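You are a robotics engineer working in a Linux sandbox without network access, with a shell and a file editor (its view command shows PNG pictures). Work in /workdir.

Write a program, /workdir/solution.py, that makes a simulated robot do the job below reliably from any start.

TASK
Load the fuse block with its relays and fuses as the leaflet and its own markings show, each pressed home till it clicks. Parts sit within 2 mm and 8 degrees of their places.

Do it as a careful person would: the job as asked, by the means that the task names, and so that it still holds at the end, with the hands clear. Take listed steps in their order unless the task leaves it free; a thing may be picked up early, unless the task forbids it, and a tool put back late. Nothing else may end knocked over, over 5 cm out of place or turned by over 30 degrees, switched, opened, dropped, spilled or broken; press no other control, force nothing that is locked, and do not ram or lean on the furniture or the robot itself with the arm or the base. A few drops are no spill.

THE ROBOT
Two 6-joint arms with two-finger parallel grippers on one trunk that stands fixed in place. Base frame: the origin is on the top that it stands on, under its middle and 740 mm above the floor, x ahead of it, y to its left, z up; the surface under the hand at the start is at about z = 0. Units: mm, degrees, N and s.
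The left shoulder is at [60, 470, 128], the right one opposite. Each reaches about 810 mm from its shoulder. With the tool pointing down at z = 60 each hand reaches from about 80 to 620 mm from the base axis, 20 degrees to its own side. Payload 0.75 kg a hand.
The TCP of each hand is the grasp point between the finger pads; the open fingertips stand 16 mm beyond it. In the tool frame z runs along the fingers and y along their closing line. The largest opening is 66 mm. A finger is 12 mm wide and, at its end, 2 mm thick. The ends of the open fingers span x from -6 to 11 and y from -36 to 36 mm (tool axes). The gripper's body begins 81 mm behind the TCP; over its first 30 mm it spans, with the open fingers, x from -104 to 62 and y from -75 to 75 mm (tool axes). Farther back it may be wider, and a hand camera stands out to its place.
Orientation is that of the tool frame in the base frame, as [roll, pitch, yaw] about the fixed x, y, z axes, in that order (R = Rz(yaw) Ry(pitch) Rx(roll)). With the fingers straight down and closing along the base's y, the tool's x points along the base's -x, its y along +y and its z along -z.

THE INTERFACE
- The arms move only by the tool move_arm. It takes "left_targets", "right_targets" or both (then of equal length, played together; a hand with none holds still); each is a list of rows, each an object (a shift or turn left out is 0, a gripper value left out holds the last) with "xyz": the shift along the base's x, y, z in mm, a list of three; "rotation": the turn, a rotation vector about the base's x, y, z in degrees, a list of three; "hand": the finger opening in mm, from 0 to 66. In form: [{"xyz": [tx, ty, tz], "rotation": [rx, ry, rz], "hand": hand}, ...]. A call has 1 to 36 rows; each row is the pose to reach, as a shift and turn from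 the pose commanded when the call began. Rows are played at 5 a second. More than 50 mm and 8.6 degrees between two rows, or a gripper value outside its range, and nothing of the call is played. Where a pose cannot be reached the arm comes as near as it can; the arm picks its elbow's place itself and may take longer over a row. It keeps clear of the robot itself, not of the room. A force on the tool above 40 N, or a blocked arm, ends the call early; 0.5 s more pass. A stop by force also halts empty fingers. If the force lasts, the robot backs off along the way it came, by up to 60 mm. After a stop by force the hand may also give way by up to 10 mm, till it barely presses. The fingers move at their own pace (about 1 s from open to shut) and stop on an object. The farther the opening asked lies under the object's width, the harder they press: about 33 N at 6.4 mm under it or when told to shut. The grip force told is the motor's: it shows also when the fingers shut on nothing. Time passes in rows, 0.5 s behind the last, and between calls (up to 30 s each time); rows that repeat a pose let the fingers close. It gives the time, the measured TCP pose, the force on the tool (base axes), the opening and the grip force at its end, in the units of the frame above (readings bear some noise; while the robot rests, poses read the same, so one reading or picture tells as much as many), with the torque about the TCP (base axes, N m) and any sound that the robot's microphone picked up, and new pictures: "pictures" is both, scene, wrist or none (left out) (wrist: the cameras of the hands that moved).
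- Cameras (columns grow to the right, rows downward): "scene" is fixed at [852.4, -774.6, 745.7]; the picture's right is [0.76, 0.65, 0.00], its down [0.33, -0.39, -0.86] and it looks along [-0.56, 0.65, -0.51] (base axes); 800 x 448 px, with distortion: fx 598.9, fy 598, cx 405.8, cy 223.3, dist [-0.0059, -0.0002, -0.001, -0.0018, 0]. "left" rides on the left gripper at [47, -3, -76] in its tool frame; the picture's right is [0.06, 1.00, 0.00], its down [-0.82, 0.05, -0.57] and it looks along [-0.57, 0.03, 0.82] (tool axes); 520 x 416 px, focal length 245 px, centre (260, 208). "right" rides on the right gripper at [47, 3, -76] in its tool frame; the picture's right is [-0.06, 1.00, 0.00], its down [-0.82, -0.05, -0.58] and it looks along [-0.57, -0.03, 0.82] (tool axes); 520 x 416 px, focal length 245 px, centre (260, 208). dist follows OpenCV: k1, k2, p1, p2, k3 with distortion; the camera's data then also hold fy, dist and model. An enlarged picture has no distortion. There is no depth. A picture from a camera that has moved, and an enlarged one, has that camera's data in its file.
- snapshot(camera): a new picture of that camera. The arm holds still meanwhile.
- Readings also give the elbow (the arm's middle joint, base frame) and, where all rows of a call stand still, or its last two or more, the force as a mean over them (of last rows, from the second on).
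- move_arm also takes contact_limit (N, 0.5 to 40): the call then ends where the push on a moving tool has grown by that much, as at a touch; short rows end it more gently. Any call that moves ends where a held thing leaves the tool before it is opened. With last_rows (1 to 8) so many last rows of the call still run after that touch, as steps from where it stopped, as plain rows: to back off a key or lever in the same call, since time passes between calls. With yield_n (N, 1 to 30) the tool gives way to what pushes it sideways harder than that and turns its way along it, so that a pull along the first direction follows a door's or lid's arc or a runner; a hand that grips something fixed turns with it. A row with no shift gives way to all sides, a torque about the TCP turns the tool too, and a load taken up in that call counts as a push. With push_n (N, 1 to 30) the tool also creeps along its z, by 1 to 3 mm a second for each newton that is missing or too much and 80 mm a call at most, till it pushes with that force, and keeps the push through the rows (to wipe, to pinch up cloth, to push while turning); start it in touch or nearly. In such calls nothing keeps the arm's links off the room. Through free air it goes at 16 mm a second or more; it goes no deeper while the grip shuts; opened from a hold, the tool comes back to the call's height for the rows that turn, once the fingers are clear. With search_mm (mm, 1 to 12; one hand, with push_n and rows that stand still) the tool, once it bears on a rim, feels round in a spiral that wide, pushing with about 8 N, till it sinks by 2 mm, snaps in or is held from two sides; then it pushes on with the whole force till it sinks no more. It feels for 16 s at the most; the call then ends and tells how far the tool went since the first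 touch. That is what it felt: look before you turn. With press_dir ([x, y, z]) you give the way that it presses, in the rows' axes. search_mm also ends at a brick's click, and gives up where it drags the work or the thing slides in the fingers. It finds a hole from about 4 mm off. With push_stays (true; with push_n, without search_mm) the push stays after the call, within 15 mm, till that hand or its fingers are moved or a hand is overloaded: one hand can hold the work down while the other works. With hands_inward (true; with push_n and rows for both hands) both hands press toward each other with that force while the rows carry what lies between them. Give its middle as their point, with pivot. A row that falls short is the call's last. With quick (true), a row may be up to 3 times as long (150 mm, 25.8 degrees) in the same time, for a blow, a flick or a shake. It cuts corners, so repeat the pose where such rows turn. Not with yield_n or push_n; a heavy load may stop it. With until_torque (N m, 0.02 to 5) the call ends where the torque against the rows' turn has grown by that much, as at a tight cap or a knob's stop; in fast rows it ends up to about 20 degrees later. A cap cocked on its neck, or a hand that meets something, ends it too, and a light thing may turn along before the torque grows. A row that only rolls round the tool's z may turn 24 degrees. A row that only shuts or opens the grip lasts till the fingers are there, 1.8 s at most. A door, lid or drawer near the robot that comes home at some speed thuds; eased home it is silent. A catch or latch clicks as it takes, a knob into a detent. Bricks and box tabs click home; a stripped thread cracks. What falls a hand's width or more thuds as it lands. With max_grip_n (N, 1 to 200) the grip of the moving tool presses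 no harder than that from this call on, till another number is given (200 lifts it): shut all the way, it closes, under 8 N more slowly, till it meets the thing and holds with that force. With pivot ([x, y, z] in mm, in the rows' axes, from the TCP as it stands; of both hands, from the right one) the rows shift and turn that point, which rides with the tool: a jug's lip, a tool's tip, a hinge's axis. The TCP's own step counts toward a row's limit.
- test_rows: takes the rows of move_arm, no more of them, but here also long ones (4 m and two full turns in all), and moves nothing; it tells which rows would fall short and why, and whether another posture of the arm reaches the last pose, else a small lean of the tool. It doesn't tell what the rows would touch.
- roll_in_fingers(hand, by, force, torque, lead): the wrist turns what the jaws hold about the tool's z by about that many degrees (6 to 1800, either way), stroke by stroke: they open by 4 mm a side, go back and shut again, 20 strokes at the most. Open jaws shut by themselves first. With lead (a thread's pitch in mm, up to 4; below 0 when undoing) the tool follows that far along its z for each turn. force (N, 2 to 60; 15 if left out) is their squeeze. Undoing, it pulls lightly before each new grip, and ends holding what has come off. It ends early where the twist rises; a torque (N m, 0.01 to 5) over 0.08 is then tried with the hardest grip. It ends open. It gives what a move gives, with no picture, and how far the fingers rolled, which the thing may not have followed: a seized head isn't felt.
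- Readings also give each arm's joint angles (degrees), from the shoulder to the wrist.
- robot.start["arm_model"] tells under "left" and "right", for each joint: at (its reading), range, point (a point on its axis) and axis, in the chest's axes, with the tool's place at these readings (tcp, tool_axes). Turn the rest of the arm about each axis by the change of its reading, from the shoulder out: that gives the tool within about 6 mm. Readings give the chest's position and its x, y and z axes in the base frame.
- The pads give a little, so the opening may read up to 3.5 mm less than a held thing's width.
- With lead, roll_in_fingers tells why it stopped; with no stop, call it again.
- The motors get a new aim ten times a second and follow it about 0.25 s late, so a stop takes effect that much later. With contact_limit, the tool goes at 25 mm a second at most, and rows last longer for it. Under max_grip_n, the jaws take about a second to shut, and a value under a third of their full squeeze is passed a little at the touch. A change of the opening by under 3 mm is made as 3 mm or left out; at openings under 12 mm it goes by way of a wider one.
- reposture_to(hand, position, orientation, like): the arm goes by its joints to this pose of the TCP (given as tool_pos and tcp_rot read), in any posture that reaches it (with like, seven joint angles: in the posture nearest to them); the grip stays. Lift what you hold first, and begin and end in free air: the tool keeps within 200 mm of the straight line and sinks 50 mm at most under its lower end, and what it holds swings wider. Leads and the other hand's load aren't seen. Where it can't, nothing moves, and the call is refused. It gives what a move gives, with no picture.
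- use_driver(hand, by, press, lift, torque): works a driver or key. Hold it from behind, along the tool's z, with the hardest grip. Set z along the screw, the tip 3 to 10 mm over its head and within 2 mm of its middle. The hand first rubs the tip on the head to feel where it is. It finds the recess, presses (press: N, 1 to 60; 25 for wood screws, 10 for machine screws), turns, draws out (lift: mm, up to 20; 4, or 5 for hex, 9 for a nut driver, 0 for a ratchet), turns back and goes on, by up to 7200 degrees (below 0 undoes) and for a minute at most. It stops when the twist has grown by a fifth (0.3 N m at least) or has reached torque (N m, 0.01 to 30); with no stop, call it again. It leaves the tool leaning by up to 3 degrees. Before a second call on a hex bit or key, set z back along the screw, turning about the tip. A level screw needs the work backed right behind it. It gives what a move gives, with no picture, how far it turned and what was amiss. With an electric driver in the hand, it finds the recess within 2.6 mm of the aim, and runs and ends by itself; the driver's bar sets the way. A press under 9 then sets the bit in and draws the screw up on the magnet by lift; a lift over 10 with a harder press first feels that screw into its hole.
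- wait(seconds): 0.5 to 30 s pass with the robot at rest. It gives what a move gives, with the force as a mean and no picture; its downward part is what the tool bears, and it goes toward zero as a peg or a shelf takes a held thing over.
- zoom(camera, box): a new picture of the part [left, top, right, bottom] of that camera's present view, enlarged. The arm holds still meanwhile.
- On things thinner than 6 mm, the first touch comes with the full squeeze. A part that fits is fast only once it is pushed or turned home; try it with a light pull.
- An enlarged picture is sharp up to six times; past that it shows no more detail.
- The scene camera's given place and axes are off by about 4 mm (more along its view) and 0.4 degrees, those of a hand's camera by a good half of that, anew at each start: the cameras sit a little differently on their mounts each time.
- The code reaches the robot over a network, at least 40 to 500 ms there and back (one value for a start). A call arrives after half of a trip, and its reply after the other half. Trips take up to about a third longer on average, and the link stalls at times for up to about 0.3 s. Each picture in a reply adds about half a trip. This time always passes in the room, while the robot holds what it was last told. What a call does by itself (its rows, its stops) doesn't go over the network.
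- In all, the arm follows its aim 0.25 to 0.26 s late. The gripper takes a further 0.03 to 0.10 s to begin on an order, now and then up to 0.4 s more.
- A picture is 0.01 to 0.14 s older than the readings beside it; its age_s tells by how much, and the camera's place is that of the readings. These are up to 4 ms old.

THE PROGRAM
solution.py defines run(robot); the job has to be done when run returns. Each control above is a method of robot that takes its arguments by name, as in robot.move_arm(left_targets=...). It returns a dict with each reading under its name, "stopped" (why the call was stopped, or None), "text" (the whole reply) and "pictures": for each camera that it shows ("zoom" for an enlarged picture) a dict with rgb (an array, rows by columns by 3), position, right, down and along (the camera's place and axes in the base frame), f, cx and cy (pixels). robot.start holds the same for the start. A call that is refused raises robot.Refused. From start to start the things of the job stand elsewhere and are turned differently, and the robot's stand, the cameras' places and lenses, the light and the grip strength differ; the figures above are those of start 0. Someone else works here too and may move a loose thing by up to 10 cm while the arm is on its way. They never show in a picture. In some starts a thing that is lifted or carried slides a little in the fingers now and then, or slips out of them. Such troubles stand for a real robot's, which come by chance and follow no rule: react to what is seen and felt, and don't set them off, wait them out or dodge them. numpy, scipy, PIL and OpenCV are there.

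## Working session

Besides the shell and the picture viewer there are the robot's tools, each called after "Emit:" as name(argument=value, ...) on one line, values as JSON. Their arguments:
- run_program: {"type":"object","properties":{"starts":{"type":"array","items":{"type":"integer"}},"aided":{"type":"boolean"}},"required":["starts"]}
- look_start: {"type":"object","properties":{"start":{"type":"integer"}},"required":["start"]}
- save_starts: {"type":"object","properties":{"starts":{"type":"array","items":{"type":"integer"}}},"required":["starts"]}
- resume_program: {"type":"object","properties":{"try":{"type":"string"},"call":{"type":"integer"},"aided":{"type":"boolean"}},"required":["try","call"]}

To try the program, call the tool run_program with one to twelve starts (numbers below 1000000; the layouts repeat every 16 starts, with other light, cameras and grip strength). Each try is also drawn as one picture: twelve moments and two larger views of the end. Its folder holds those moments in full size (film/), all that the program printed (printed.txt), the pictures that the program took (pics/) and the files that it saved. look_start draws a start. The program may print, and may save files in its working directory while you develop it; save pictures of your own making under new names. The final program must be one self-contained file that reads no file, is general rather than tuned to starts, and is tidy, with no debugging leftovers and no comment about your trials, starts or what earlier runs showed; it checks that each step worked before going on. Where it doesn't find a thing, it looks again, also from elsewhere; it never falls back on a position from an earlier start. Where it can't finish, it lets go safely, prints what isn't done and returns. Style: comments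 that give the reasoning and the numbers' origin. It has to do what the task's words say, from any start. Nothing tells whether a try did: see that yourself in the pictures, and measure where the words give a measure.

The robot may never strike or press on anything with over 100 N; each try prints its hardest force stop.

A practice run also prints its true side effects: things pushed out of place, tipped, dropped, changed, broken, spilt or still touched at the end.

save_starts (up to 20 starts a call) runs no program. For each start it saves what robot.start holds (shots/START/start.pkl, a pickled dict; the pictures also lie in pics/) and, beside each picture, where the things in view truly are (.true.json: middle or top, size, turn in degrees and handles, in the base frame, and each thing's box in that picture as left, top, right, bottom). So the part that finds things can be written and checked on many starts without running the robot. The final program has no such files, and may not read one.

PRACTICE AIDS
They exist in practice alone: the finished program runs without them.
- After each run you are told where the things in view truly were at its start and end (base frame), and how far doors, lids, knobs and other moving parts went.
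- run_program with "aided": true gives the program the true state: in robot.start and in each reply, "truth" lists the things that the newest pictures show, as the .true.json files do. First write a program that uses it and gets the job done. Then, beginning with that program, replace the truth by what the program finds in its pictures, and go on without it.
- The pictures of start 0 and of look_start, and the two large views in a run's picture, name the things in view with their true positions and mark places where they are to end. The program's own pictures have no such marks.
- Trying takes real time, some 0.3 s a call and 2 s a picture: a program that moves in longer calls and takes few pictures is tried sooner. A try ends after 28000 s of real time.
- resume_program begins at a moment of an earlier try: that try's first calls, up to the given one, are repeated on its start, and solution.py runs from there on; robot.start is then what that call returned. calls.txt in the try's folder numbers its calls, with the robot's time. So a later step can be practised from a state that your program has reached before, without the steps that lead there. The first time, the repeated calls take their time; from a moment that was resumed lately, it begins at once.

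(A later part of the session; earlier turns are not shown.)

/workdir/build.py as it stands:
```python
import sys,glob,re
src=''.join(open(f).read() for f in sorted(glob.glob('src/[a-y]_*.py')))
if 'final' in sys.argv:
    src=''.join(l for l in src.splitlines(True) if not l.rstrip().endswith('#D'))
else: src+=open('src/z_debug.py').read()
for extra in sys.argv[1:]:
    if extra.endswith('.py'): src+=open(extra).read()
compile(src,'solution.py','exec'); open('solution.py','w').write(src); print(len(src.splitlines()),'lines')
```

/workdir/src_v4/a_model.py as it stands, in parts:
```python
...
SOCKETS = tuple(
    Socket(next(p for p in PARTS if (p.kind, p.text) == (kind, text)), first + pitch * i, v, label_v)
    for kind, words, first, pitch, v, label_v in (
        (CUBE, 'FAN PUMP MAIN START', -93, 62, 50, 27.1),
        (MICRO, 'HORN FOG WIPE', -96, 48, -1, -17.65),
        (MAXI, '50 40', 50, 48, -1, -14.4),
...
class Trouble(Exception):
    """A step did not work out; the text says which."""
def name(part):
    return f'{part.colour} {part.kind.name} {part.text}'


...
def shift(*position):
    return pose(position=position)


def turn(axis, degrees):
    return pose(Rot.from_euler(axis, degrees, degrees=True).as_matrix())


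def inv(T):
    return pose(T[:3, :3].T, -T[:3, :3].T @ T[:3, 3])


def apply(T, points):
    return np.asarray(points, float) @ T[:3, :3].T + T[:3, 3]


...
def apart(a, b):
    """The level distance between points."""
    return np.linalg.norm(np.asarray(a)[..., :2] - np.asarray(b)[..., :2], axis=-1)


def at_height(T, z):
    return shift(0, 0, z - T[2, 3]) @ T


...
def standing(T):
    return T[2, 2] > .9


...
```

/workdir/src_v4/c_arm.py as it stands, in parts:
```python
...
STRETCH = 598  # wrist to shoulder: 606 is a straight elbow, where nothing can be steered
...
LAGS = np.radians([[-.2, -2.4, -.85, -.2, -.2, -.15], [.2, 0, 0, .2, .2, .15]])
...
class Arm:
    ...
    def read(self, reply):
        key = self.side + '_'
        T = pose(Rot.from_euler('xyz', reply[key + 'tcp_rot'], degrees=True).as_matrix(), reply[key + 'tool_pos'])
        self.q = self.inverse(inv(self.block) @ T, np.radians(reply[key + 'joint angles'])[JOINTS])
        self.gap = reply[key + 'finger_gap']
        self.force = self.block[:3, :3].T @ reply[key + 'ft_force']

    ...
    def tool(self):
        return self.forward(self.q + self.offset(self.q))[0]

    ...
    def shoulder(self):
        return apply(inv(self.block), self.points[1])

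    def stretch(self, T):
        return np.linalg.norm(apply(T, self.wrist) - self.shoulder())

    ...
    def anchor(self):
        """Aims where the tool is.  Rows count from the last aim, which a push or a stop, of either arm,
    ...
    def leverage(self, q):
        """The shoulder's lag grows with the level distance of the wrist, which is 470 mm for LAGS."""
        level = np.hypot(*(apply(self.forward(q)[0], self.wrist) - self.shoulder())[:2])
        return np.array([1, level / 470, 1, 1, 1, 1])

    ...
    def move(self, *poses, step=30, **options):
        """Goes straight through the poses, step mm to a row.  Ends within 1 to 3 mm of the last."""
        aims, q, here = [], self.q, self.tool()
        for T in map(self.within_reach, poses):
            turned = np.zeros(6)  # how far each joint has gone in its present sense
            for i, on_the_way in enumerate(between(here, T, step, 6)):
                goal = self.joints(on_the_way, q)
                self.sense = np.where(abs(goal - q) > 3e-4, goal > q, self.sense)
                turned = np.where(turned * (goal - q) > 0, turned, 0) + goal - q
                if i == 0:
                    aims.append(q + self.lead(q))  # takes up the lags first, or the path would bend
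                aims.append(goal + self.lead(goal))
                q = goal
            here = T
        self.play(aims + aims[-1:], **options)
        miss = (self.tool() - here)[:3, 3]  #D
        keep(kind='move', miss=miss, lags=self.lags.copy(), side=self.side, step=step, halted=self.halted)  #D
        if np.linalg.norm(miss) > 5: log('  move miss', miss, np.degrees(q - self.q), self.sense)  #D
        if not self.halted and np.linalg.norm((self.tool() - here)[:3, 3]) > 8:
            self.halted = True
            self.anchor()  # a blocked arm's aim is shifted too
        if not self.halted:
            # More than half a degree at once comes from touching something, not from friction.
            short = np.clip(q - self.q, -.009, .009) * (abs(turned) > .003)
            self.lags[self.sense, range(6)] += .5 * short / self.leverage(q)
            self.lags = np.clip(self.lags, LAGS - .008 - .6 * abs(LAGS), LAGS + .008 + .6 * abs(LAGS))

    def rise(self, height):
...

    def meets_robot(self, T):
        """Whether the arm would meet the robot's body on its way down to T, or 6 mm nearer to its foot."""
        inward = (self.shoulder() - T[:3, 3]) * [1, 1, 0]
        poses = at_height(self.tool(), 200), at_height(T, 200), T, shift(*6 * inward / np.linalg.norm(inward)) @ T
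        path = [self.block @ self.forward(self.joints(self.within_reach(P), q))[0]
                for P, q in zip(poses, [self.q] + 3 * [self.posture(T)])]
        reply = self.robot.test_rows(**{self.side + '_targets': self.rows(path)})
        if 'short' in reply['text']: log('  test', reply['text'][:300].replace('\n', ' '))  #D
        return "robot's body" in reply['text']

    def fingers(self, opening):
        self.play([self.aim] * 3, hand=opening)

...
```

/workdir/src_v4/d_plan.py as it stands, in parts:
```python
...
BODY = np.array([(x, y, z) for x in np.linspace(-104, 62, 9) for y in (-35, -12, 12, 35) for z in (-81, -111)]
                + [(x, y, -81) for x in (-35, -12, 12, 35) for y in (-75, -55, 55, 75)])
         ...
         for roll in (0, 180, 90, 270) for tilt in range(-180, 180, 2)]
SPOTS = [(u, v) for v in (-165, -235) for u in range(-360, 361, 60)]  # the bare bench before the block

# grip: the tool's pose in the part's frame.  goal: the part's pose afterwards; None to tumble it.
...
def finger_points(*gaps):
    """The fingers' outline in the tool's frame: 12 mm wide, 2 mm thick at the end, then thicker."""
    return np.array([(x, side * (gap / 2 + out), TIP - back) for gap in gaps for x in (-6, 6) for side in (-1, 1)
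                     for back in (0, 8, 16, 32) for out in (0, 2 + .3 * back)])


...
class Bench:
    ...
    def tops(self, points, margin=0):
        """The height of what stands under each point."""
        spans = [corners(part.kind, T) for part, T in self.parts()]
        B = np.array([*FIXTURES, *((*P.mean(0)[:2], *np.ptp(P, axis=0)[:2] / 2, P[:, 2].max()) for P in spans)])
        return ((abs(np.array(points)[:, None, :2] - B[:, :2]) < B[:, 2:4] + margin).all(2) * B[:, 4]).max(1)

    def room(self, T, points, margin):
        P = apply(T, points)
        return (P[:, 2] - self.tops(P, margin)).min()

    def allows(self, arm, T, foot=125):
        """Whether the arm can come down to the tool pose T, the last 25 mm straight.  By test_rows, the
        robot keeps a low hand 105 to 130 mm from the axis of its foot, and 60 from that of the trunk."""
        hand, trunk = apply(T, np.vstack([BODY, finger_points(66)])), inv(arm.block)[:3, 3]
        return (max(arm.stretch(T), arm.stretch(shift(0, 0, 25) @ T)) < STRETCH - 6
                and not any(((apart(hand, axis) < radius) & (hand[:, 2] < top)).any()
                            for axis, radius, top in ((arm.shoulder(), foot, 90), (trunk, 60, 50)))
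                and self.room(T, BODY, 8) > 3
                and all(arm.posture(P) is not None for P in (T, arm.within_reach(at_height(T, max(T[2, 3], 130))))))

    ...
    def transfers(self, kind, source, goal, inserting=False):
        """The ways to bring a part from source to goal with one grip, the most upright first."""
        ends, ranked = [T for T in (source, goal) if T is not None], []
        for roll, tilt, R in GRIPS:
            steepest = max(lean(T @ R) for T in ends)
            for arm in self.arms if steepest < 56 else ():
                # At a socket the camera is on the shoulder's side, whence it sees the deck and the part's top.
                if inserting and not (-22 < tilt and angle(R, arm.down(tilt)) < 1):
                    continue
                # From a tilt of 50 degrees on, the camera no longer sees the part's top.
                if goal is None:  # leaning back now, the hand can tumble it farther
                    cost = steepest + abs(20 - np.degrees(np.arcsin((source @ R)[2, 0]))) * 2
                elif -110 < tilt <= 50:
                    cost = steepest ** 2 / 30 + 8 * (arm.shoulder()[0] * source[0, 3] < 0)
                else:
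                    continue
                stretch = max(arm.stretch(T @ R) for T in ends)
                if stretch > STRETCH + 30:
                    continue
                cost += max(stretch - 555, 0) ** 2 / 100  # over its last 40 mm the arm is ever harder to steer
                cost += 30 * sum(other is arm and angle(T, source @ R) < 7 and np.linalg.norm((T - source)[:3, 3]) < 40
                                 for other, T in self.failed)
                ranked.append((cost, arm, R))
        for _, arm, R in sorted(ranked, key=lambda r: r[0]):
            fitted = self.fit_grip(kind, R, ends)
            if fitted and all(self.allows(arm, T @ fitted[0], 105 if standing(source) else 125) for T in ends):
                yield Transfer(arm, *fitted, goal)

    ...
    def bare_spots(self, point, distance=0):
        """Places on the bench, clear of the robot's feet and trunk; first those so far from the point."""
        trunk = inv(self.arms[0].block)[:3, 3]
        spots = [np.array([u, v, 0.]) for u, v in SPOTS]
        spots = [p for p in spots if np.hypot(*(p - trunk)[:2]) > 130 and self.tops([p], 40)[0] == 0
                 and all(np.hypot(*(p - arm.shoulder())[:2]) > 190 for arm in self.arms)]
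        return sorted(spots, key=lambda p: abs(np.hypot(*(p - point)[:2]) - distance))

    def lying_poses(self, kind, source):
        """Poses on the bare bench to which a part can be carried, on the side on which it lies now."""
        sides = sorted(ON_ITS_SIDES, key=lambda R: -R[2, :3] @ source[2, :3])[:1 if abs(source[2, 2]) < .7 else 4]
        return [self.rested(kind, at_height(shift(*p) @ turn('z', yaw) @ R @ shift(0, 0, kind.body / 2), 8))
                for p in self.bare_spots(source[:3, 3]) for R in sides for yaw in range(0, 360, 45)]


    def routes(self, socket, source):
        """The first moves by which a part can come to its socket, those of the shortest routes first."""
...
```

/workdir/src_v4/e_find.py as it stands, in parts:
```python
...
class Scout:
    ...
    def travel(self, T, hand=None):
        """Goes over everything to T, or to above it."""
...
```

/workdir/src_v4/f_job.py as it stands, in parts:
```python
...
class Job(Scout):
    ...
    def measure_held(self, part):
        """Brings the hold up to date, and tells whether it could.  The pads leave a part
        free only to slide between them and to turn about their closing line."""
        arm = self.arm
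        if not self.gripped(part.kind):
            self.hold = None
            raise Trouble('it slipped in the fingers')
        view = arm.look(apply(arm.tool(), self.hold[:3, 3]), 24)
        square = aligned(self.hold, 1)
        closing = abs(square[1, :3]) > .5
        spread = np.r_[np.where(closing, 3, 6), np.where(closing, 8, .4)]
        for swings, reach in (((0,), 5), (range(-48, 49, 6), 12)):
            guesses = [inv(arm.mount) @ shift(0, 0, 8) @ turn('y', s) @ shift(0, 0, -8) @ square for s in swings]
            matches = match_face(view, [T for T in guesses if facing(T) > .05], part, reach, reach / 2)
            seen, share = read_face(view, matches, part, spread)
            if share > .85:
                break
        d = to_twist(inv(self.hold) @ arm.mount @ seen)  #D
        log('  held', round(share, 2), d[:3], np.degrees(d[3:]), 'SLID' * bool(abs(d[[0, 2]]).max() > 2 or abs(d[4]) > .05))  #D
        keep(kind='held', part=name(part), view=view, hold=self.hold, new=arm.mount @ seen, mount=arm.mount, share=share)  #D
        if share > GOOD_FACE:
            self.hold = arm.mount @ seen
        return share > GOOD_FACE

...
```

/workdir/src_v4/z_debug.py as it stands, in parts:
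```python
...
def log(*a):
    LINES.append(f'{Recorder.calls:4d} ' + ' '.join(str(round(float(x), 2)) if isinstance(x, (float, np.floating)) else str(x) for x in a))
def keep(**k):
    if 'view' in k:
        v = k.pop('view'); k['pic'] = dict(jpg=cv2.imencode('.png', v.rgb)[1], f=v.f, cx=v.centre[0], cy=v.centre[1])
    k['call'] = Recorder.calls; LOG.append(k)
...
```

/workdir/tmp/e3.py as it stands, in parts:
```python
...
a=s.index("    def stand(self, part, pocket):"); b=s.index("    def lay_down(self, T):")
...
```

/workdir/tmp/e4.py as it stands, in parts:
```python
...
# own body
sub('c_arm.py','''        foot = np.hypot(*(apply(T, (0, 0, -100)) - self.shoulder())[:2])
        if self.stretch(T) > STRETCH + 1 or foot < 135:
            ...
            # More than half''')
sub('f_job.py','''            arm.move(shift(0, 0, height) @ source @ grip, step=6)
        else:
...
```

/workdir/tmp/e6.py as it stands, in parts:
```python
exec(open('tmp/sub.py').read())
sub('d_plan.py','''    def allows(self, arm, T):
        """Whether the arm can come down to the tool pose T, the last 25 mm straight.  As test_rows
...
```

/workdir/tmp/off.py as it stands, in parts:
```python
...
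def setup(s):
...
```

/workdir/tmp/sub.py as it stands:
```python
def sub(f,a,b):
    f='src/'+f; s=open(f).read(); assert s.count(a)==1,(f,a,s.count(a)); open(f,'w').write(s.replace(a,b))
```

```bash
cd /workdir && cat > tmp/e1.py <<'E'
exec(open('tmp/sub.py').read())
sub('c_arm.py','''        miss = (self.tool() - here)[:3, 3]  #D
        keep(kind='move', miss=miss, lags=self.lags.copy(), side=self.side, step=step, halted=self.halted)  #D
        if np.linalg.norm(miss) > 5: log('  move miss', miss, np.degrees(q - self.q), self.sense)  #D
        if not self.halted and np.linalg.norm((self.tool() - here)[:3, 3]) > 8:
            self.halted = True
            self.anchor()  # a blocked arm's aim is shifted too
        if not self.halted:
            # More than half a degree at once comes from touching something, not from friction.
            short = np.clip(q - self.q, -.009, .009) * (abs(turned) > .003)
            self.lags[self.sense, range(6)] += .5 * short / self.leverage(q)
            self.lags = np.clip(self.lags, LAGS - .008 - .6 * abs(LAGS), LAGS + .008 + .6 * abs(LAGS))
''','''        miss = np.linalg.norm((self.tool() - here)[:3, 3])
        keep(kind='move', miss=(self.tool() - here)[:3, 3], lags=self.lags.copy(), side=self.side, step=step, halted=self.halted, goal=q, q=self.q, aim=self.aim, sense=self.sense.copy(), turned=turned, lev=self.leverage(q)[1], options=options)  #D
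        if miss > 5: log('  move miss', (self.tool() - here)[:3, 3], np.degrees(q - self.q), self.sense)  #D
        if self.halted:
            return
        self.halted = miss > 14  # friction alone leaves 11 at the most
        if not self.halted:
            # More than half a degree at once comes from touching something, not from friction.
            short = np.clip(q - self.q, -.009, .009) * (abs(turned) > .003)
            self.lags[self.sense, range(6)] += .5 * short / self.leverage(q)
            self.lags = np.clip(self.lags, LAGS - .008 - .6 * abs(LAGS), LAGS + .008 + .6 * abs(LAGS))
        if miss > 8:
            self.anchor()  # a blocked arm's aim is shifted too
''')
sub('f_job.py','''        for swings, reach in (((0,), 5), (range(-48, 49, 6), 12)):
            guesses = [inv(arm.mount) @ shift(0, 0, 8) @ turn('y', s) @ shift(0, 0, -8) @ square for s in swings]
''','''        for swings, drops, reach in (((0,), (0,), 5), (range(-48, 49, 6), (0, 12), 12)):
            guesses = [inv(arm.mount) @ shift(0, 0, 8) @ turn('y', swing) @ shift(0, 0, -8) @ square @ shift(0, 0, -drop)
                       for swing in swings for drop in drops]
''')
sub('d_plan.py','''    def allows(self, arm, T, foot=125):
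        """Whether the arm can come down to the tool pose T, the last 25 mm straight.  By test_rows, the
        robot keeps a low hand 105 to 130 mm from the axis of its foot, and 60 from that of the trunk."""
        hand, trunk = apply(T, np.vstack([BODY, finger_points(66)])), inv(arm.block)[:3, 3]
        return (max(arm.stretch(T), arm.stretch(shift(0, 0, 25) @ T)) < STRETCH - 6
                and not any(((apart(hand, axis) < radius) & (hand[:, 2] < top)).any()
                            for axis, radius, top in ((arm.shoulder(), foot, 90), (trunk, 60, 50)))
                and self.room(T, BODY, 8) > 3
''','''    def allows(self, arm, T, spare=20):
        """Whether the arm can come down to the tool pose T, the last 25 mm straight."""
        return (max(arm.stretch(T), arm.stretch(shift(0, 0, 25) @ T)) < STRETCH - 6
                and arm.clear_of_robot(apply(T, np.vstack([BODY, finger_points(66)])), spare)
                and self.room(T, BODY, 8) > 3
''')
sub('d_plan.py','self.allows(arm, T @ fitted[0], 105 if standing(source) else 125)','self.allows(arm, T @ fitted[0], 0 if standing(source) else 20)')
sub('c_arm.py','''    def meets_robot(self, T):''','''    def clear_of_robot(self, hand, spare):
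        """Whether these points of the hand keep off the arm's own foot and the trunk, which by test_rows take
        105 and 60 mm round their axes, and pass in front of the camera's pole that stands on the trunk."""
        hand, foot, trunk = apply(self.block, hand), self.points[1], (0, 0)
        return not ((apart(hand, foot) < 105 + spare) & (hand[:, 2] < 90)
                    | (apart(hand, trunk) < 60) & (hand[:, 2] < 50)
                    | (apart(hand, foot) > apart(trunk, foot) - 45) & (hand[:, 0] < 5 + 2 * spare)).any()

    def meets_robot(self, T):''')
sub('d_plan.py','''SPOTS = [(u, v) for v in (-165, -235) for u in range(-360, 361, 60)]  # the bare bench before the block
''','''SPOTS = np.array([(u, v, 0.) for v in (-165, -235) for u in range(-360, 361, 60)]  # bare bench: before the block
                 + [(u, v, 0.) for u in (-440, -380, 380, 440) for v in range(-60, 181, 60)])  # and beyond the trays
''')
sub('d_plan.py','''        """Places on the bench, clear of the robot's feet and trunk; first those so far from the point."""
        trunk = inv(self.arms[0].block)[:3, 3]
        spots = [np.array([u, v, 0.]) for u, v in SPOTS]
        spots = [p for p in spots if np.hypot(*(p - trunk)[:2]) > 130 and self.tops([p], 40)[0] == 0
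                 and all(np.hypot(*(p - arm.shoulder())[:2]) > 190 for arm in self.arms)]
        return sorted(spots, key=lambda p: abs(np.hypot(*(p - point)[:2]) - distance))
''','''        """Places on the bench where a hand has room all round; first those so far from the point."""
        spots = [p for p, ahead in zip(SPOTS, apply(self.arms[0].block, SPOTS))
                 if ahead[0] > 110 and apart(ahead, (0, 0)) > 200 and self.tops([p], 40)[0] == 0
                 and all(apart(p, arm.shoulder()) > 230 for arm in self.arms)]
        return sorted(spots, key=lambda p: abs(apart(p, point) - distance))
''')
sub('d_plan.py','''for yaw in range(0, 360, 45)]


    def routes''','''for yaw in range(0, 360, 45)]

    def routes''')
E
python tmp/e1.py && python build.py && (python tmp/off.py 0 1 3 9 15 5 6 & python tmp/off2.py > tmp/o2.txt; wait; cat tmp/o2.txt)
```

```text
1523 lines
0 START:r2 MAIN:r0 PUMP:r0 FAN:r0 WIPE:r0 FOG:r0 HORN:r0 50:l0 60:l0 40:l0 20:l0 30:l16 40:l10 20:l6 50:l0 60:l0 30:l0 3.2
1 START:r10 MAIN:r0 PUMP:r0 FAN:r0 WIPE:r0 FOG:r0 HORN:r0 50:l0 60:l0 40:l0 20:l0 30:l8 40:l4 20:l0 50:l0 60:l0 30:l0 3.4
3 START:r2 MAIN:r0 PUMP:r0 FAN:r0 WIPE:r0 FOG:r0 HORN:r0 50:l0 60:l0 40:l0 20:l0 30:l18 40:l14 20:l8 50:l2 60:l0 30:l0 3.4
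9 START:r6 MAIN:r0 PUMP:r0 FAN:r0 WIPE:r0 FOG:r0 HORN:r0 50:l0 60:l0 40:l0 20:l0 30:l12 40:l6 20:l2 50:l0 60:l0 30:l0 3.3
15 START:r10 MAIN:r0 PUMP:r0 FAN:r0 WIPE:r0 FOG:r0 HORN:r0 50:l0 60:l0 40:l0 20:l0 30:l6 40:l0 20:l0 50:l0 60:l0 30:l0 3.3
5 FAN:l24o20 PUMP:r36 MAIN:r18 START:r22 WIPE:r24 FOG:l24o20 HORN:l14 50:r0 60:r0 40:r0 20:r0 30:r0 40:r0 20:r0 50:r0 60:r0 30:r0 3.5
6 PUMP:l38 FAN:l22 MAIN:r20 START:r26 WIPE:r26 FOG:l24o20 HORN:l14 50:r0 60:r0 40:r0 20:r0 30:r0 40:r0 20:r0 50:r0 60:r0 30:r0 3.3
(324, -160, -97) FAN:l24 PUMP:r34 MAIN:r16 START:r22 FOG:r20 WIPE:r24 HORN:l16 50:r0 60:r0 40:r0 20:r0 30:r0 40:r0 20:r0 50:r0 60:r0 30:r0 3.2
(338, -161, -95) FAN:l26 PUMP:r36 MAIN:r18 START:r24 FOG:r20 WIPE:r24 HORN:l18 50:r0 60:r0 40:r0 20:r0 30:r0 40:r0 20:r0 50:r0 60:r0 30:r0 3.4
(339, -108, -92) PUMP:l26 FAN:l14 MAIN:r28 START:r36 WIPE:l24 FOG:l16 HORN:l6 50:r0 60:r0 40:r0 20:r0 30:r0 40:r0 20:r0 50:r0 60:r0 30:r0 3.4
(339, -121, -88) PUMP:l26 FAN:l14 MAIN:r24 START:r32 WIPE:l26 FOG:l18 HORN:l8 50:r0 60:r0 40:r0 20:r0 30:r0 40:r0 20:r0 50:r0 60:r0 30:r0 3.3
(350, -110, -85) PUMP:l24 FAN:l12 MAIN:r26 [via l0 [-223.   20.]] START:r26 WIPE:l26 FOG:l16 HORN:l6 50:r0 60:r0 40:r0 20:r0 30:r0 40:r0 20:r0 50:r0 60:r0 30:r0 3.9
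(350, -140, -90) PUMP:l34 FAN:l20 MAIN:r22 START:r28 WIPE:r28 FOG:l22 HORN:l12 50:r0 60:r0 40:r0 20:r0 30:r0 40:r0 20:r0 50:r0 60:r0 30:r0 3.3
(350, -170, -98) FAN:r30 MAIN:r18 START:r24 [via l0 [-223.   20.]] PUMP:r18 HORN:r14 FOG:r20 WIPE:r24 50:r0 60:r0 40:r0 20:r0 30:r0 40:r0 20:r0 50:r0 60:r0 30:r0 4.2
(355, -100, -97) PUMP:l30 FAN:l16 MAIN:r32 [via l0 [-223.   20.]] START:r32 WIPE:l26 FOG:l16 HORN:l8 50:r0 60:r0 40:r0 20:r0 30:r2 40:r0 20:r0 50:r0 60:r0 30:r0 3.8
(350, -165, -84) PUMP:l36 FAN:l22 MAIN:r14 START:r22 HORN:r8 FOG:r14 WIPE:r18 50:r0 60:r0 40:r0 20:r0 30:r0 40:r0 20:r0 50:r0 60:r0 30:r0 3.5
(170, -90, -84) MAIN:l16 PUMP:l2 FAN:l0 START:r20 WIPE:l8 FOG:l0 HORN:l0 50:r0 60:r0 40:r0 20:r0 30:r0 40:r0 20:r0 50:r0 30:r-8 60:NONE 18.1
(170, -90, -97) MAIN:l18 PUMP:l6 FAN:l0 START:r18 WIPE:l8 FOG:l0 HORN:l0 50:r0 60:r0 40:r0 20:r0 30:r0 40:r0 20:r0 50:r0 60:r0 30:r0 3.2
(140, 40, 95) START:r14 MAIN:r0 PUMP:r0 FAN:r0 WIPE:r0 FOG:r0 HORN:r0 50:l0 60:l0 40:l0 20:l0 30:l2 40:l0 20:l0 50:l0 60:l0 30:l0 3.2
(140, -40, 84) START:r0 MAIN:r0 PUMP:r0 FAN:r0 WIPE:r0 FOG:r0 HORN:r0 50:l0 60:l0 40:l0 20:l0 30:l20 40:l16 20:l10 50:l6 60:l0 30:l0 3.2
(230, -80, -82) MAIN:l18 PUMP:l4 FAN:l0 START:r26 WIPE:l8 FOG:l0 HORN:l0 50:r0 60:r0 40:r0 20:r0 30:r0 40:r0 20:r0 50:r0 60:r0 30:r0 3.2
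(340, 150, -90) START:l0 MAIN:l0 PUMP:l0 FAN:l0 WIPE:l0 FOG:l0 HORN:l0 50:r22 60:r18 40:r12 20:r8 30:r24 60:l20 50:l26 20:l8 40:l16 30:l12 3.7
```

View /workdir/start0/pics/000_scene.png

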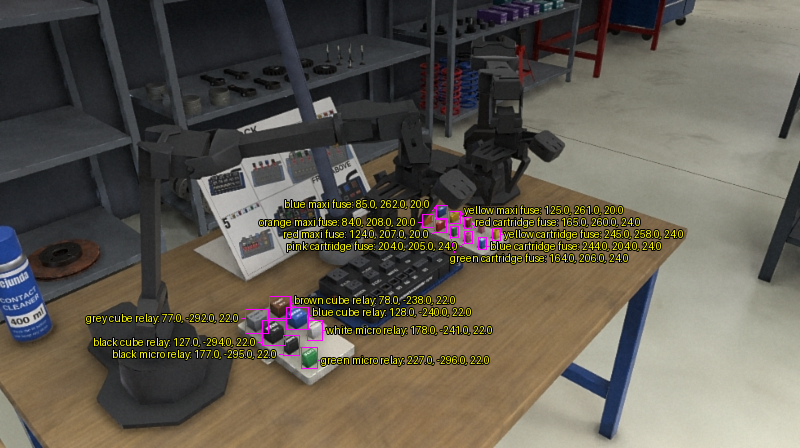

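```bash
cd /workdir && python tmp/off.py 2 4 7 8 10 11 12 13 14; cat > tmp/t.py <<'E'
exec(open('tmp/off.py').read().split("if __name__")[0])
for s in range(16):
    job=setup(s); B=job.arms[0].block
    P=apply(B,[(277,-85,0),(277,75,0),(-277,-80,0),(-277,70,0)])
    print(s,B[:2,3].round(),round(np.degrees(np.arctan2(B[1,0],B[0,0]))),'min dist to a foot',min(apart(P,a.points[1]).min() for a in job.arms).round(), len(job.bench.bare_spots(np.zeros(3))), job.arms[0].points[1].round(), job.arms[1].points[1].round())
E
python tmp/t.py
```

```text
2 START:l22 MAIN:l10 PUMP:l0 FAN:l0 WIPE:l0 FOG:l0 HORN:l0 50:r0 60:r0 40:r0 20:r0 30:r0 40:r0 20:r0 50:r0 60:r0 30:r0 3.2
4 START:l24o20 MAIN:l10 PUMP:l0 FAN:l0 WIPE:l2 FOG:l0 HORN:l0 50:r0 60:r0 40:r0 20:r0 30:r0 40:r0 20:r0 50:r0 60:r0 30:r0 3.0
7 PUMP:l26 FAN:l14 MAIN:r24o20 START:r32 WIPE:l26 FOG:l16o20 HORN:l8 50:r0 60:r0 40:r0 20:r0 30:r0 40:r0 20:r0 50:r0 60:r0 30:r0 3.0
8 START:l18 MAIN:l4 PUMP:l0 FAN:l0 WIPE:l0 FOG:l0 HORN:l0 50:r0 60:r0 40:r0 20:r0 30:r0 40:r0 20:r0 50:r0 60:r0 30:r0 3.0
10 START:l26 MAIN:l12 PUMP:l0 FAN:l0 WIPE:l4 FOG:l0 HORN:l0 50:r0 60:r0 40:r0 20:r0 30:r0 40:r0 20:r0 50:r0 60:r0 30:r0 3.1
11 START:l20 MAIN:l6 PUMP:l0 FAN:l0 WIPE:l0 FOG:l0 HORN:l0 50:r0 60:r0 40:r0 20:r0 30:r2 40:r0 20:r0 50:r0 60:r0 30:r0 3.2
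12 START:l22 MAIN:l10 PUMP:l0 FAN:l0 WIPE:l0 FOG:l0 HORN:l0 50:r0 60:r0 40:r0 20:r0 30:r0 40:r0 20:r0 50:r0 60:r0 30:r0 3.2
13 PUMP:l24o20 FAN:l12 MAIN:r22 START:r30 WIPE:l26 FOG:l16o20 HORN:l6 50:r0 60:r0 40:r0 20:r0 30:r0 40:r0 20:r0 50:r0 60:r0 30:r0 3.3
14 MAIN:l14 PUMP:l2 FAN:l0 START:r24o20 WIPE:l4 FOG:l0 HORN:l0 50:r0 60:r0 40:r0 20:r0 30:r0 40:r0 20:r0 50:r0 60:r0 30:r0 3.3
0 [152. -17.] 89 min dist to a foot 178.0 26 [ 60. 470. 128.] [  60. -470.  128.]
1 [151.  16.] 87 min dist to a foot 177.0 26 [ 60. 470. 128.] [  60. -470.  128.]
2 [187. -50.] -89 min dist to a foot 149.0 8 [ 60. 470. 128.] [  60. -470.  128.]
3 [157. -26.] 85 min dist to a foot 174.0 26 [ 60. 470. 128.] [  60. -470.  128.]
4 [219. -48.] -83 min dist to a foot 174.0 10 [ 60. 470. 128.] [  60. -470.  128.]
5 [ 325. -154.] -97 min dist to a foot 156.0 25 [ 60. 470. 128.] [  60. -470.  128.]
6 [ 337. -146.] -95 min dist to a foot 177.0 26 [ 60. 470. 128.] [  60. -470.  128.]
7 [ 335. -118.] -92 min dist to a foot 197.0 25 [ 60. 470. 128.] [  60. -470.  128.]
8 [184. -33.] -84 min dist to a foot 168.0 8 [ 60. 470. 128.] [  60. -470.  128.]
9 [151.   0.] 90 min dist to a foot 194.0 26 [ 60. 470. 128.] [  60. -470.  128.]
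10 [183. -71.] -84 min dist to a foot 133.0 8 [ 60. 470. 128.] [  60. -470.  128.]
11 [209. -31.] -84 min dist to a foot 181.0 9 [ 60. 470. 128.] [  60. -470.  128.]
12 [186. -50.] -88 min dist to a foot 149.0 8 [ 60. 470. 128.] [  60. -470.  128.]
13 [ 330. -119.] -88 min dist to a foot 207.0 24 [ 60. 470. 128.] [  60. -470.  128.]
14 [176. -71.] -96 min dist to a foot 132.0 8 [ 60. 470. 128.] [  60. -470.  128.]
15 [144.  24.] 93 min dist to a foot 174.0 26 [ 60. 470. 128.] [  60. -470.  128.]
```

```bash
cd /workdir && cat > tmp/x_drop.py <<'E'


class Job(Job):
    N = 4
    def pick(self, part, source, transfer):
        super().pick(part, source, transfer)
        if part in self.todrop and transfer.goal is not None:
            self.todrop.remove(part); rng = self.rng; arm = self.arm
            back = arm.tool(); f = rng.uniform(0, 1)
            T = at_height(shift(*f * (transfer.goal - source)[:3, 3]) @ back, 126)
            self.travel(T); arm.move(T); arm.fingers(50); self.travel(transfer.goal @ transfer.grip if rng.random() < .5 else T); arm.fingers(0); self.hold = None
            r = self.robot.move_arm(**{arm.side + '_targets': [{}]}, pictures='both')
            for t in r['truth'] if isinstance(r['truth'], list) else r['truth'].get('things', []):
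                if t['name'].startswith(part.colour) and part.kind.name.split()[0] in t['name']:
                    log('DROPPED', name(part), T[:2, 3], apply(inv(arm.block), t.get('centre', t.get('top'))), {k: v for k, v in t.items() if k not in ('centre', 'name', 'box', 'size')})
            raise Trouble('it slipped out of the fingers')

    def load(self, sockets):
        if not hasattr(self, 'rng'):
            self.rng = np.random.default_rng(int(abs(self.robot.start['left_tool_pos'][0]) * 10))
            self.chosen = [SOCKETS[i] for i in self.rng.permutation(16)[:self.N]]
            self.todrop = [s.part for s in self.chosen]
        super().load([s for s in sockets if s in self.chosen])
        if len(sockets) == 17:
            for s in self.chosen:
                log('OUTCOME', name(s.part), s in self.bench.done); print('OUTCOME', name(s.part), s in self.bench.done)


_run = run
def run(robot):
    global print
    import builtins
    print = lambda *a: builtins.print(*a) if str(a[0]).startswith('OUTCOME') else None
    _run(robot)
E
python build.py tmp/x_drop.py
```

```text
1557 lines
```

Emit:
run_program(starts=[0,2,5], aided=true)

```text
start 0: the program ran to its end; ended at 2183 s after 1128 calls; force stops 0; side effects: none; picture: runs/025_start0/film.png
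truly, at the start (base frame, mm): black cube relay middle [127.0, -294.0, 22.0], turned 89.0 degrees; grey cube relay middle [77.0, -292.0, 22.0], turned 89.0 degrees; blue cube relay middle [128.0, -240.0, 22.0], turned 89.0 degrees; brown cube relay middle [78.0, -238.0, 22.0], turned 89.0 degrees; white micro relay middle [178.0, -241.0, 22.0], turned 89.0 degrees; green micro relay middle [227.0, -296.0, 22.0], turned 89.0 degrees; black micro relay middle [177.0, -295.0, 22.0], turned 89.0 degrees; red maxi fuse middle [124.0, 207.0, 20.0], turned 89.0 degrees; orange maxi fuse middle [84.0, 208.0, 20.0], turned 89.0 degrees; yellow maxi fuse middle [125.0, 261.0, 20.0], turned 89.0 degrees; blue maxi fuse middle [85.0, 262.0, 20.0], turned 89.0 degrees; pink cartridge fuse middle [204.0, 205.0, 24.0], turned 89.0 degrees; green cartridge fuse middle [164.0, 206.0, 24.0], turned 89.0 degrees; blue cartridge fuse middle [244.0, 204.0, 24.0], turned 89.0 degrees; red cartridge fuse middle [165.0, 260.0, 24.0], turned 89.0 degrees; yellow cartridge fuse middle [245.0, 258.0, 24.0], turned 89.0 degrees
truly, at the end (base frame, mm): black cube relay middle [127.0, -294.0, 22.0], turned 89.0 degrees; grey cube relay middle [77.0, -292.0, 22.0], turned 89.0 degrees; blue cube relay middle [128.0, -240.0, 22.0], turned 89.0 degrees; brown cube relay middle [78.0, -238.0, 22.0], turned 89.0 degrees; white micro relay middle [176.0, -242.0, 22.0], turned 94.0 degrees; green micro relay middle [154.0, -66.0, 55.0], turned 88.0 degrees; black micro relay middle [177.0, -295.0, 22.0], turned 89.0 degrees; red maxi fuse middle [124.0, 207.0, 20.0], turned 89.0 degrees; orange maxi fuse middle [84.0, 208.0, 20.0], turned 89.0 degrees; yellow maxi fuse middle [74.0, 156.0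, 5.0], turned -173.0 degrees; blue maxi fuse middle [85.0, 262.0, 20.0], turned 89.0 degrees; pink cartridge fuse middle [204.0, 205.0, 24.0], turned 89.0 degrees; green cartridge fuse middle [202.0, -98.0, 48.0], turned 89.0 degrees; blue cartridge fuse middle [244.0, 204.0, 24.0], turned 89.0 degrees; red cartridge fuse middle [277.0, 150.0, 6.0], turned -93.0 degrees; yellow cartridge fuse middle [245.0, 258.0, 24.0], turned 89.0 degrees
OUTCOME red cartridge fuse 50 False
OUTCOME green cartridge fuse 40 True
OUTCOME yellow maxi fuse 20 False
OUTCOME green micro relay FOG True

start 2: the program ran to its end; ended at 2827 s after 1463 calls; force stops 0; side effects: none; picture: runs/025_start2/film.png
truly, at the start (base frame, mm): black cube relay middle [202.0, 227.0, 22.0], turned -89.0 degrees; grey cube relay middle [252.0, 228.0, 22.0], turned -89.0 degrees; blue cube relay middle [203.0, 173.0, 22.0], turned -89.0 degrees; brown cube relay middle [253.0, 174.0, 22.0], turned -89.0 degrees; white micro relay middle [153.0, 172.0, 22.0], turned -89.0 degrees; green micro relay middle [102.0, 226.0, 22.0], turned -89.0 degrees; black micro relay middle [152.0, 226.0, 22.0], turned -89.0 degrees; red maxi fuse middle [224.0, -273.0, 20.0], turned -89.0 degrees; orange maxi fuse middle [264.0, -272.0, 20.0], turned -89.0 degrees; yellow maxi fuse middle [225.0, -327.0, 20.0], turned -89.0 degrees; blue maxi fuse middle [265.0, -326.0, 20.0], turned -89.0 degrees; pink cartridge fuse middle [144.0, -274.0, 24.0], turned -89.0 degrees; green cartridge fuse middle [184.0, -273.0, 24.0], turned -89.0 degrees; blue cartridge fuse middle [104.0, -274.0, 24.0], turned -89.0 degrees; red cartridge fuse middle [185.0, -327.0, 24.0], turned -89.0 degrees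; yellow cartridge fuse middle [105.0, -328.0, 24.0], turned -89.0 degrees
truly, at the end (base frame, mm): black cube relay middle [202.0, 227.0, 22.0], turned -89.0 degrees; grey cube relay middle [252.0, 228.0, 22.0], turned -89.0 degrees; blue cube relay middle [203.0, 173.0, 22.0], turned -89.0 degrees; brown cube relay middle [253.0, 174.0, 22.0], turned -89.0 degrees; white micro relay middle [153.0, 172.0, 22.0], turned -89.0 degrees; green micro relay middle [102.0, 226.0, 22.0], turned -89.0 degrees; black micro relay middle [152.0, 226.0, 22.0], turned -89.0 degrees; red maxi fuse middle [185.0, -100.0, 53.0], turned -89.0 degrees; orange maxi fuse middle [329.0, -283.0, 5.0], turned 8.0 degrees; yellow maxi fuse middle [225.0, -327.0, 20.0], turned -89.0 degrees; blue maxi fuse middle [207.0, -261.0, 23.0], turned -179.0 degrees; pink cartridge fuse middle [143.0, -273.0, 24.0], turned -89.0 degrees; green cartridge fuse middle [179.0, -273.0, 24.0], turned -89.0 degrees; blue cartridge fuse middle [104.0, -274.0, 24.0], turned -89.0 degrees; red cartridge fuse middle [185.0, -327.0, 24.0], turned -89.0 degrees; yellow cartridge fuse middle [105.0, -328.0, 24.0], turned -89.0 degrees
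OUTCOME green cartridge fuse 40 False
OUTCOME orange maxi fuse 40 False
OUTCOME blue maxi fuse 60 False
OUTCOME red maxi fuse 50 True

start 5: the program ran to its end; ended at 2839 s after 1332 calls; force stops 0; side effects: none; picture: runs/025_start5/film.png
truly, at the start (base frame, mm): black cube relay middle [379.0, 118.0, 22.0], turned -97.0 degrees; grey cube relay middle [428.0, 112.0, 22.0], turned -97.0 degrees; blue cube relay middle [372.0, 64.0, 22.0], turned -97.0 degrees; brown cube relay middle [422.0, 58.0, 22.0], turned -97.0 degrees; white micro relay middle [323.0, 70.0, 22.0], turned -97.0 degrees; green micro relay middle [279.0, 129.0, 22.0], turned -97.0 degrees; black micro relay middle [329.0, 124.0, 22.0], turned -97.0 degrees; red maxi fuse middle [336.0, -380.0, 20.0], turned -97.0 degrees; orange maxi fuse middle [375.0, -385.0, 20.0], turned -97.0 degrees; yellow maxi fuse middle [329.0, -434.0, 20.0], turned -97.0 degrees; blue maxi fuse middle [369.0, -439.0, 20.0], turned -97.0 degrees; pink cartridge fuse middle [256.0, -371.0, 24.0], turned -97.0 degrees; green cartridge fuse middle [296.0, -376.0, 24.0], turned -97.0 degrees; blue cartridge fuse middle [216.0, -367.0, 24.0], turned -97.0 degrees; red cartridge fuse middle [290.0, -429.0, 24.0], turned -97.0 degrees; yellow cartridge fuse middle [210.0, -420.0, 24.0], turned -97.0 degrees
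truly, at the end (base frame, mm): black cube relay middle [378.0, 118.0, 22.0], turned -96.0 degrees; grey cube relay middle [428.0, 112.0, 22.0], turned -97.0 degrees; blue cube relay middle [372.0, -191.0, 55.0], turned -96.0 degrees; brown cube relay middle [422.0, 58.0, 22.0], turned -97.0 degrees; white micro relay middle [323.0, 70.0, 22.0], turned -97.0 degrees; green micro relay middle [279.0, 129.0, 22.0], turned -97.0 degrees; black micro relay middle [329.0, 124.0, 22.0], turned -97.0 degrees; red maxi fuse middle [336.0, -380.0, 20.0], turned -97.0 degrees; orange maxi fuse middle [375.0, -385.0, 20.0], turned -97.0 degrees; yellow maxi fuse middle [329.0, -434.0, 20.0], turned -97.0 degrees; blue maxi fuse middle [457.0, -548.0, 17.0], turned -5.0 degrees; pink cartridge fuse middle [337.0, -344.0, 6.0], turned 75.0 degrees; green cartridge fuse middle [334.0, -305.0, 14.0], turned -115.0 degrees; blue cartridge fuse middle [216.0, -367.0, 24.0], turned -97.0 degrees; red cartridge fuse middle [290.0, -429.0, 24.0], turned -97.0 degrees; yellow cartridge fuse middle [210.0, -420.0, 24.0], turned -97.0 degrees
OUTCOME green cartridge fuse 40 False
OUTCOME blue cube relay MAIN True
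OUTCOME pink cartridge fuse 30 False
OUTCOME blue maxi fuse 60 False
```

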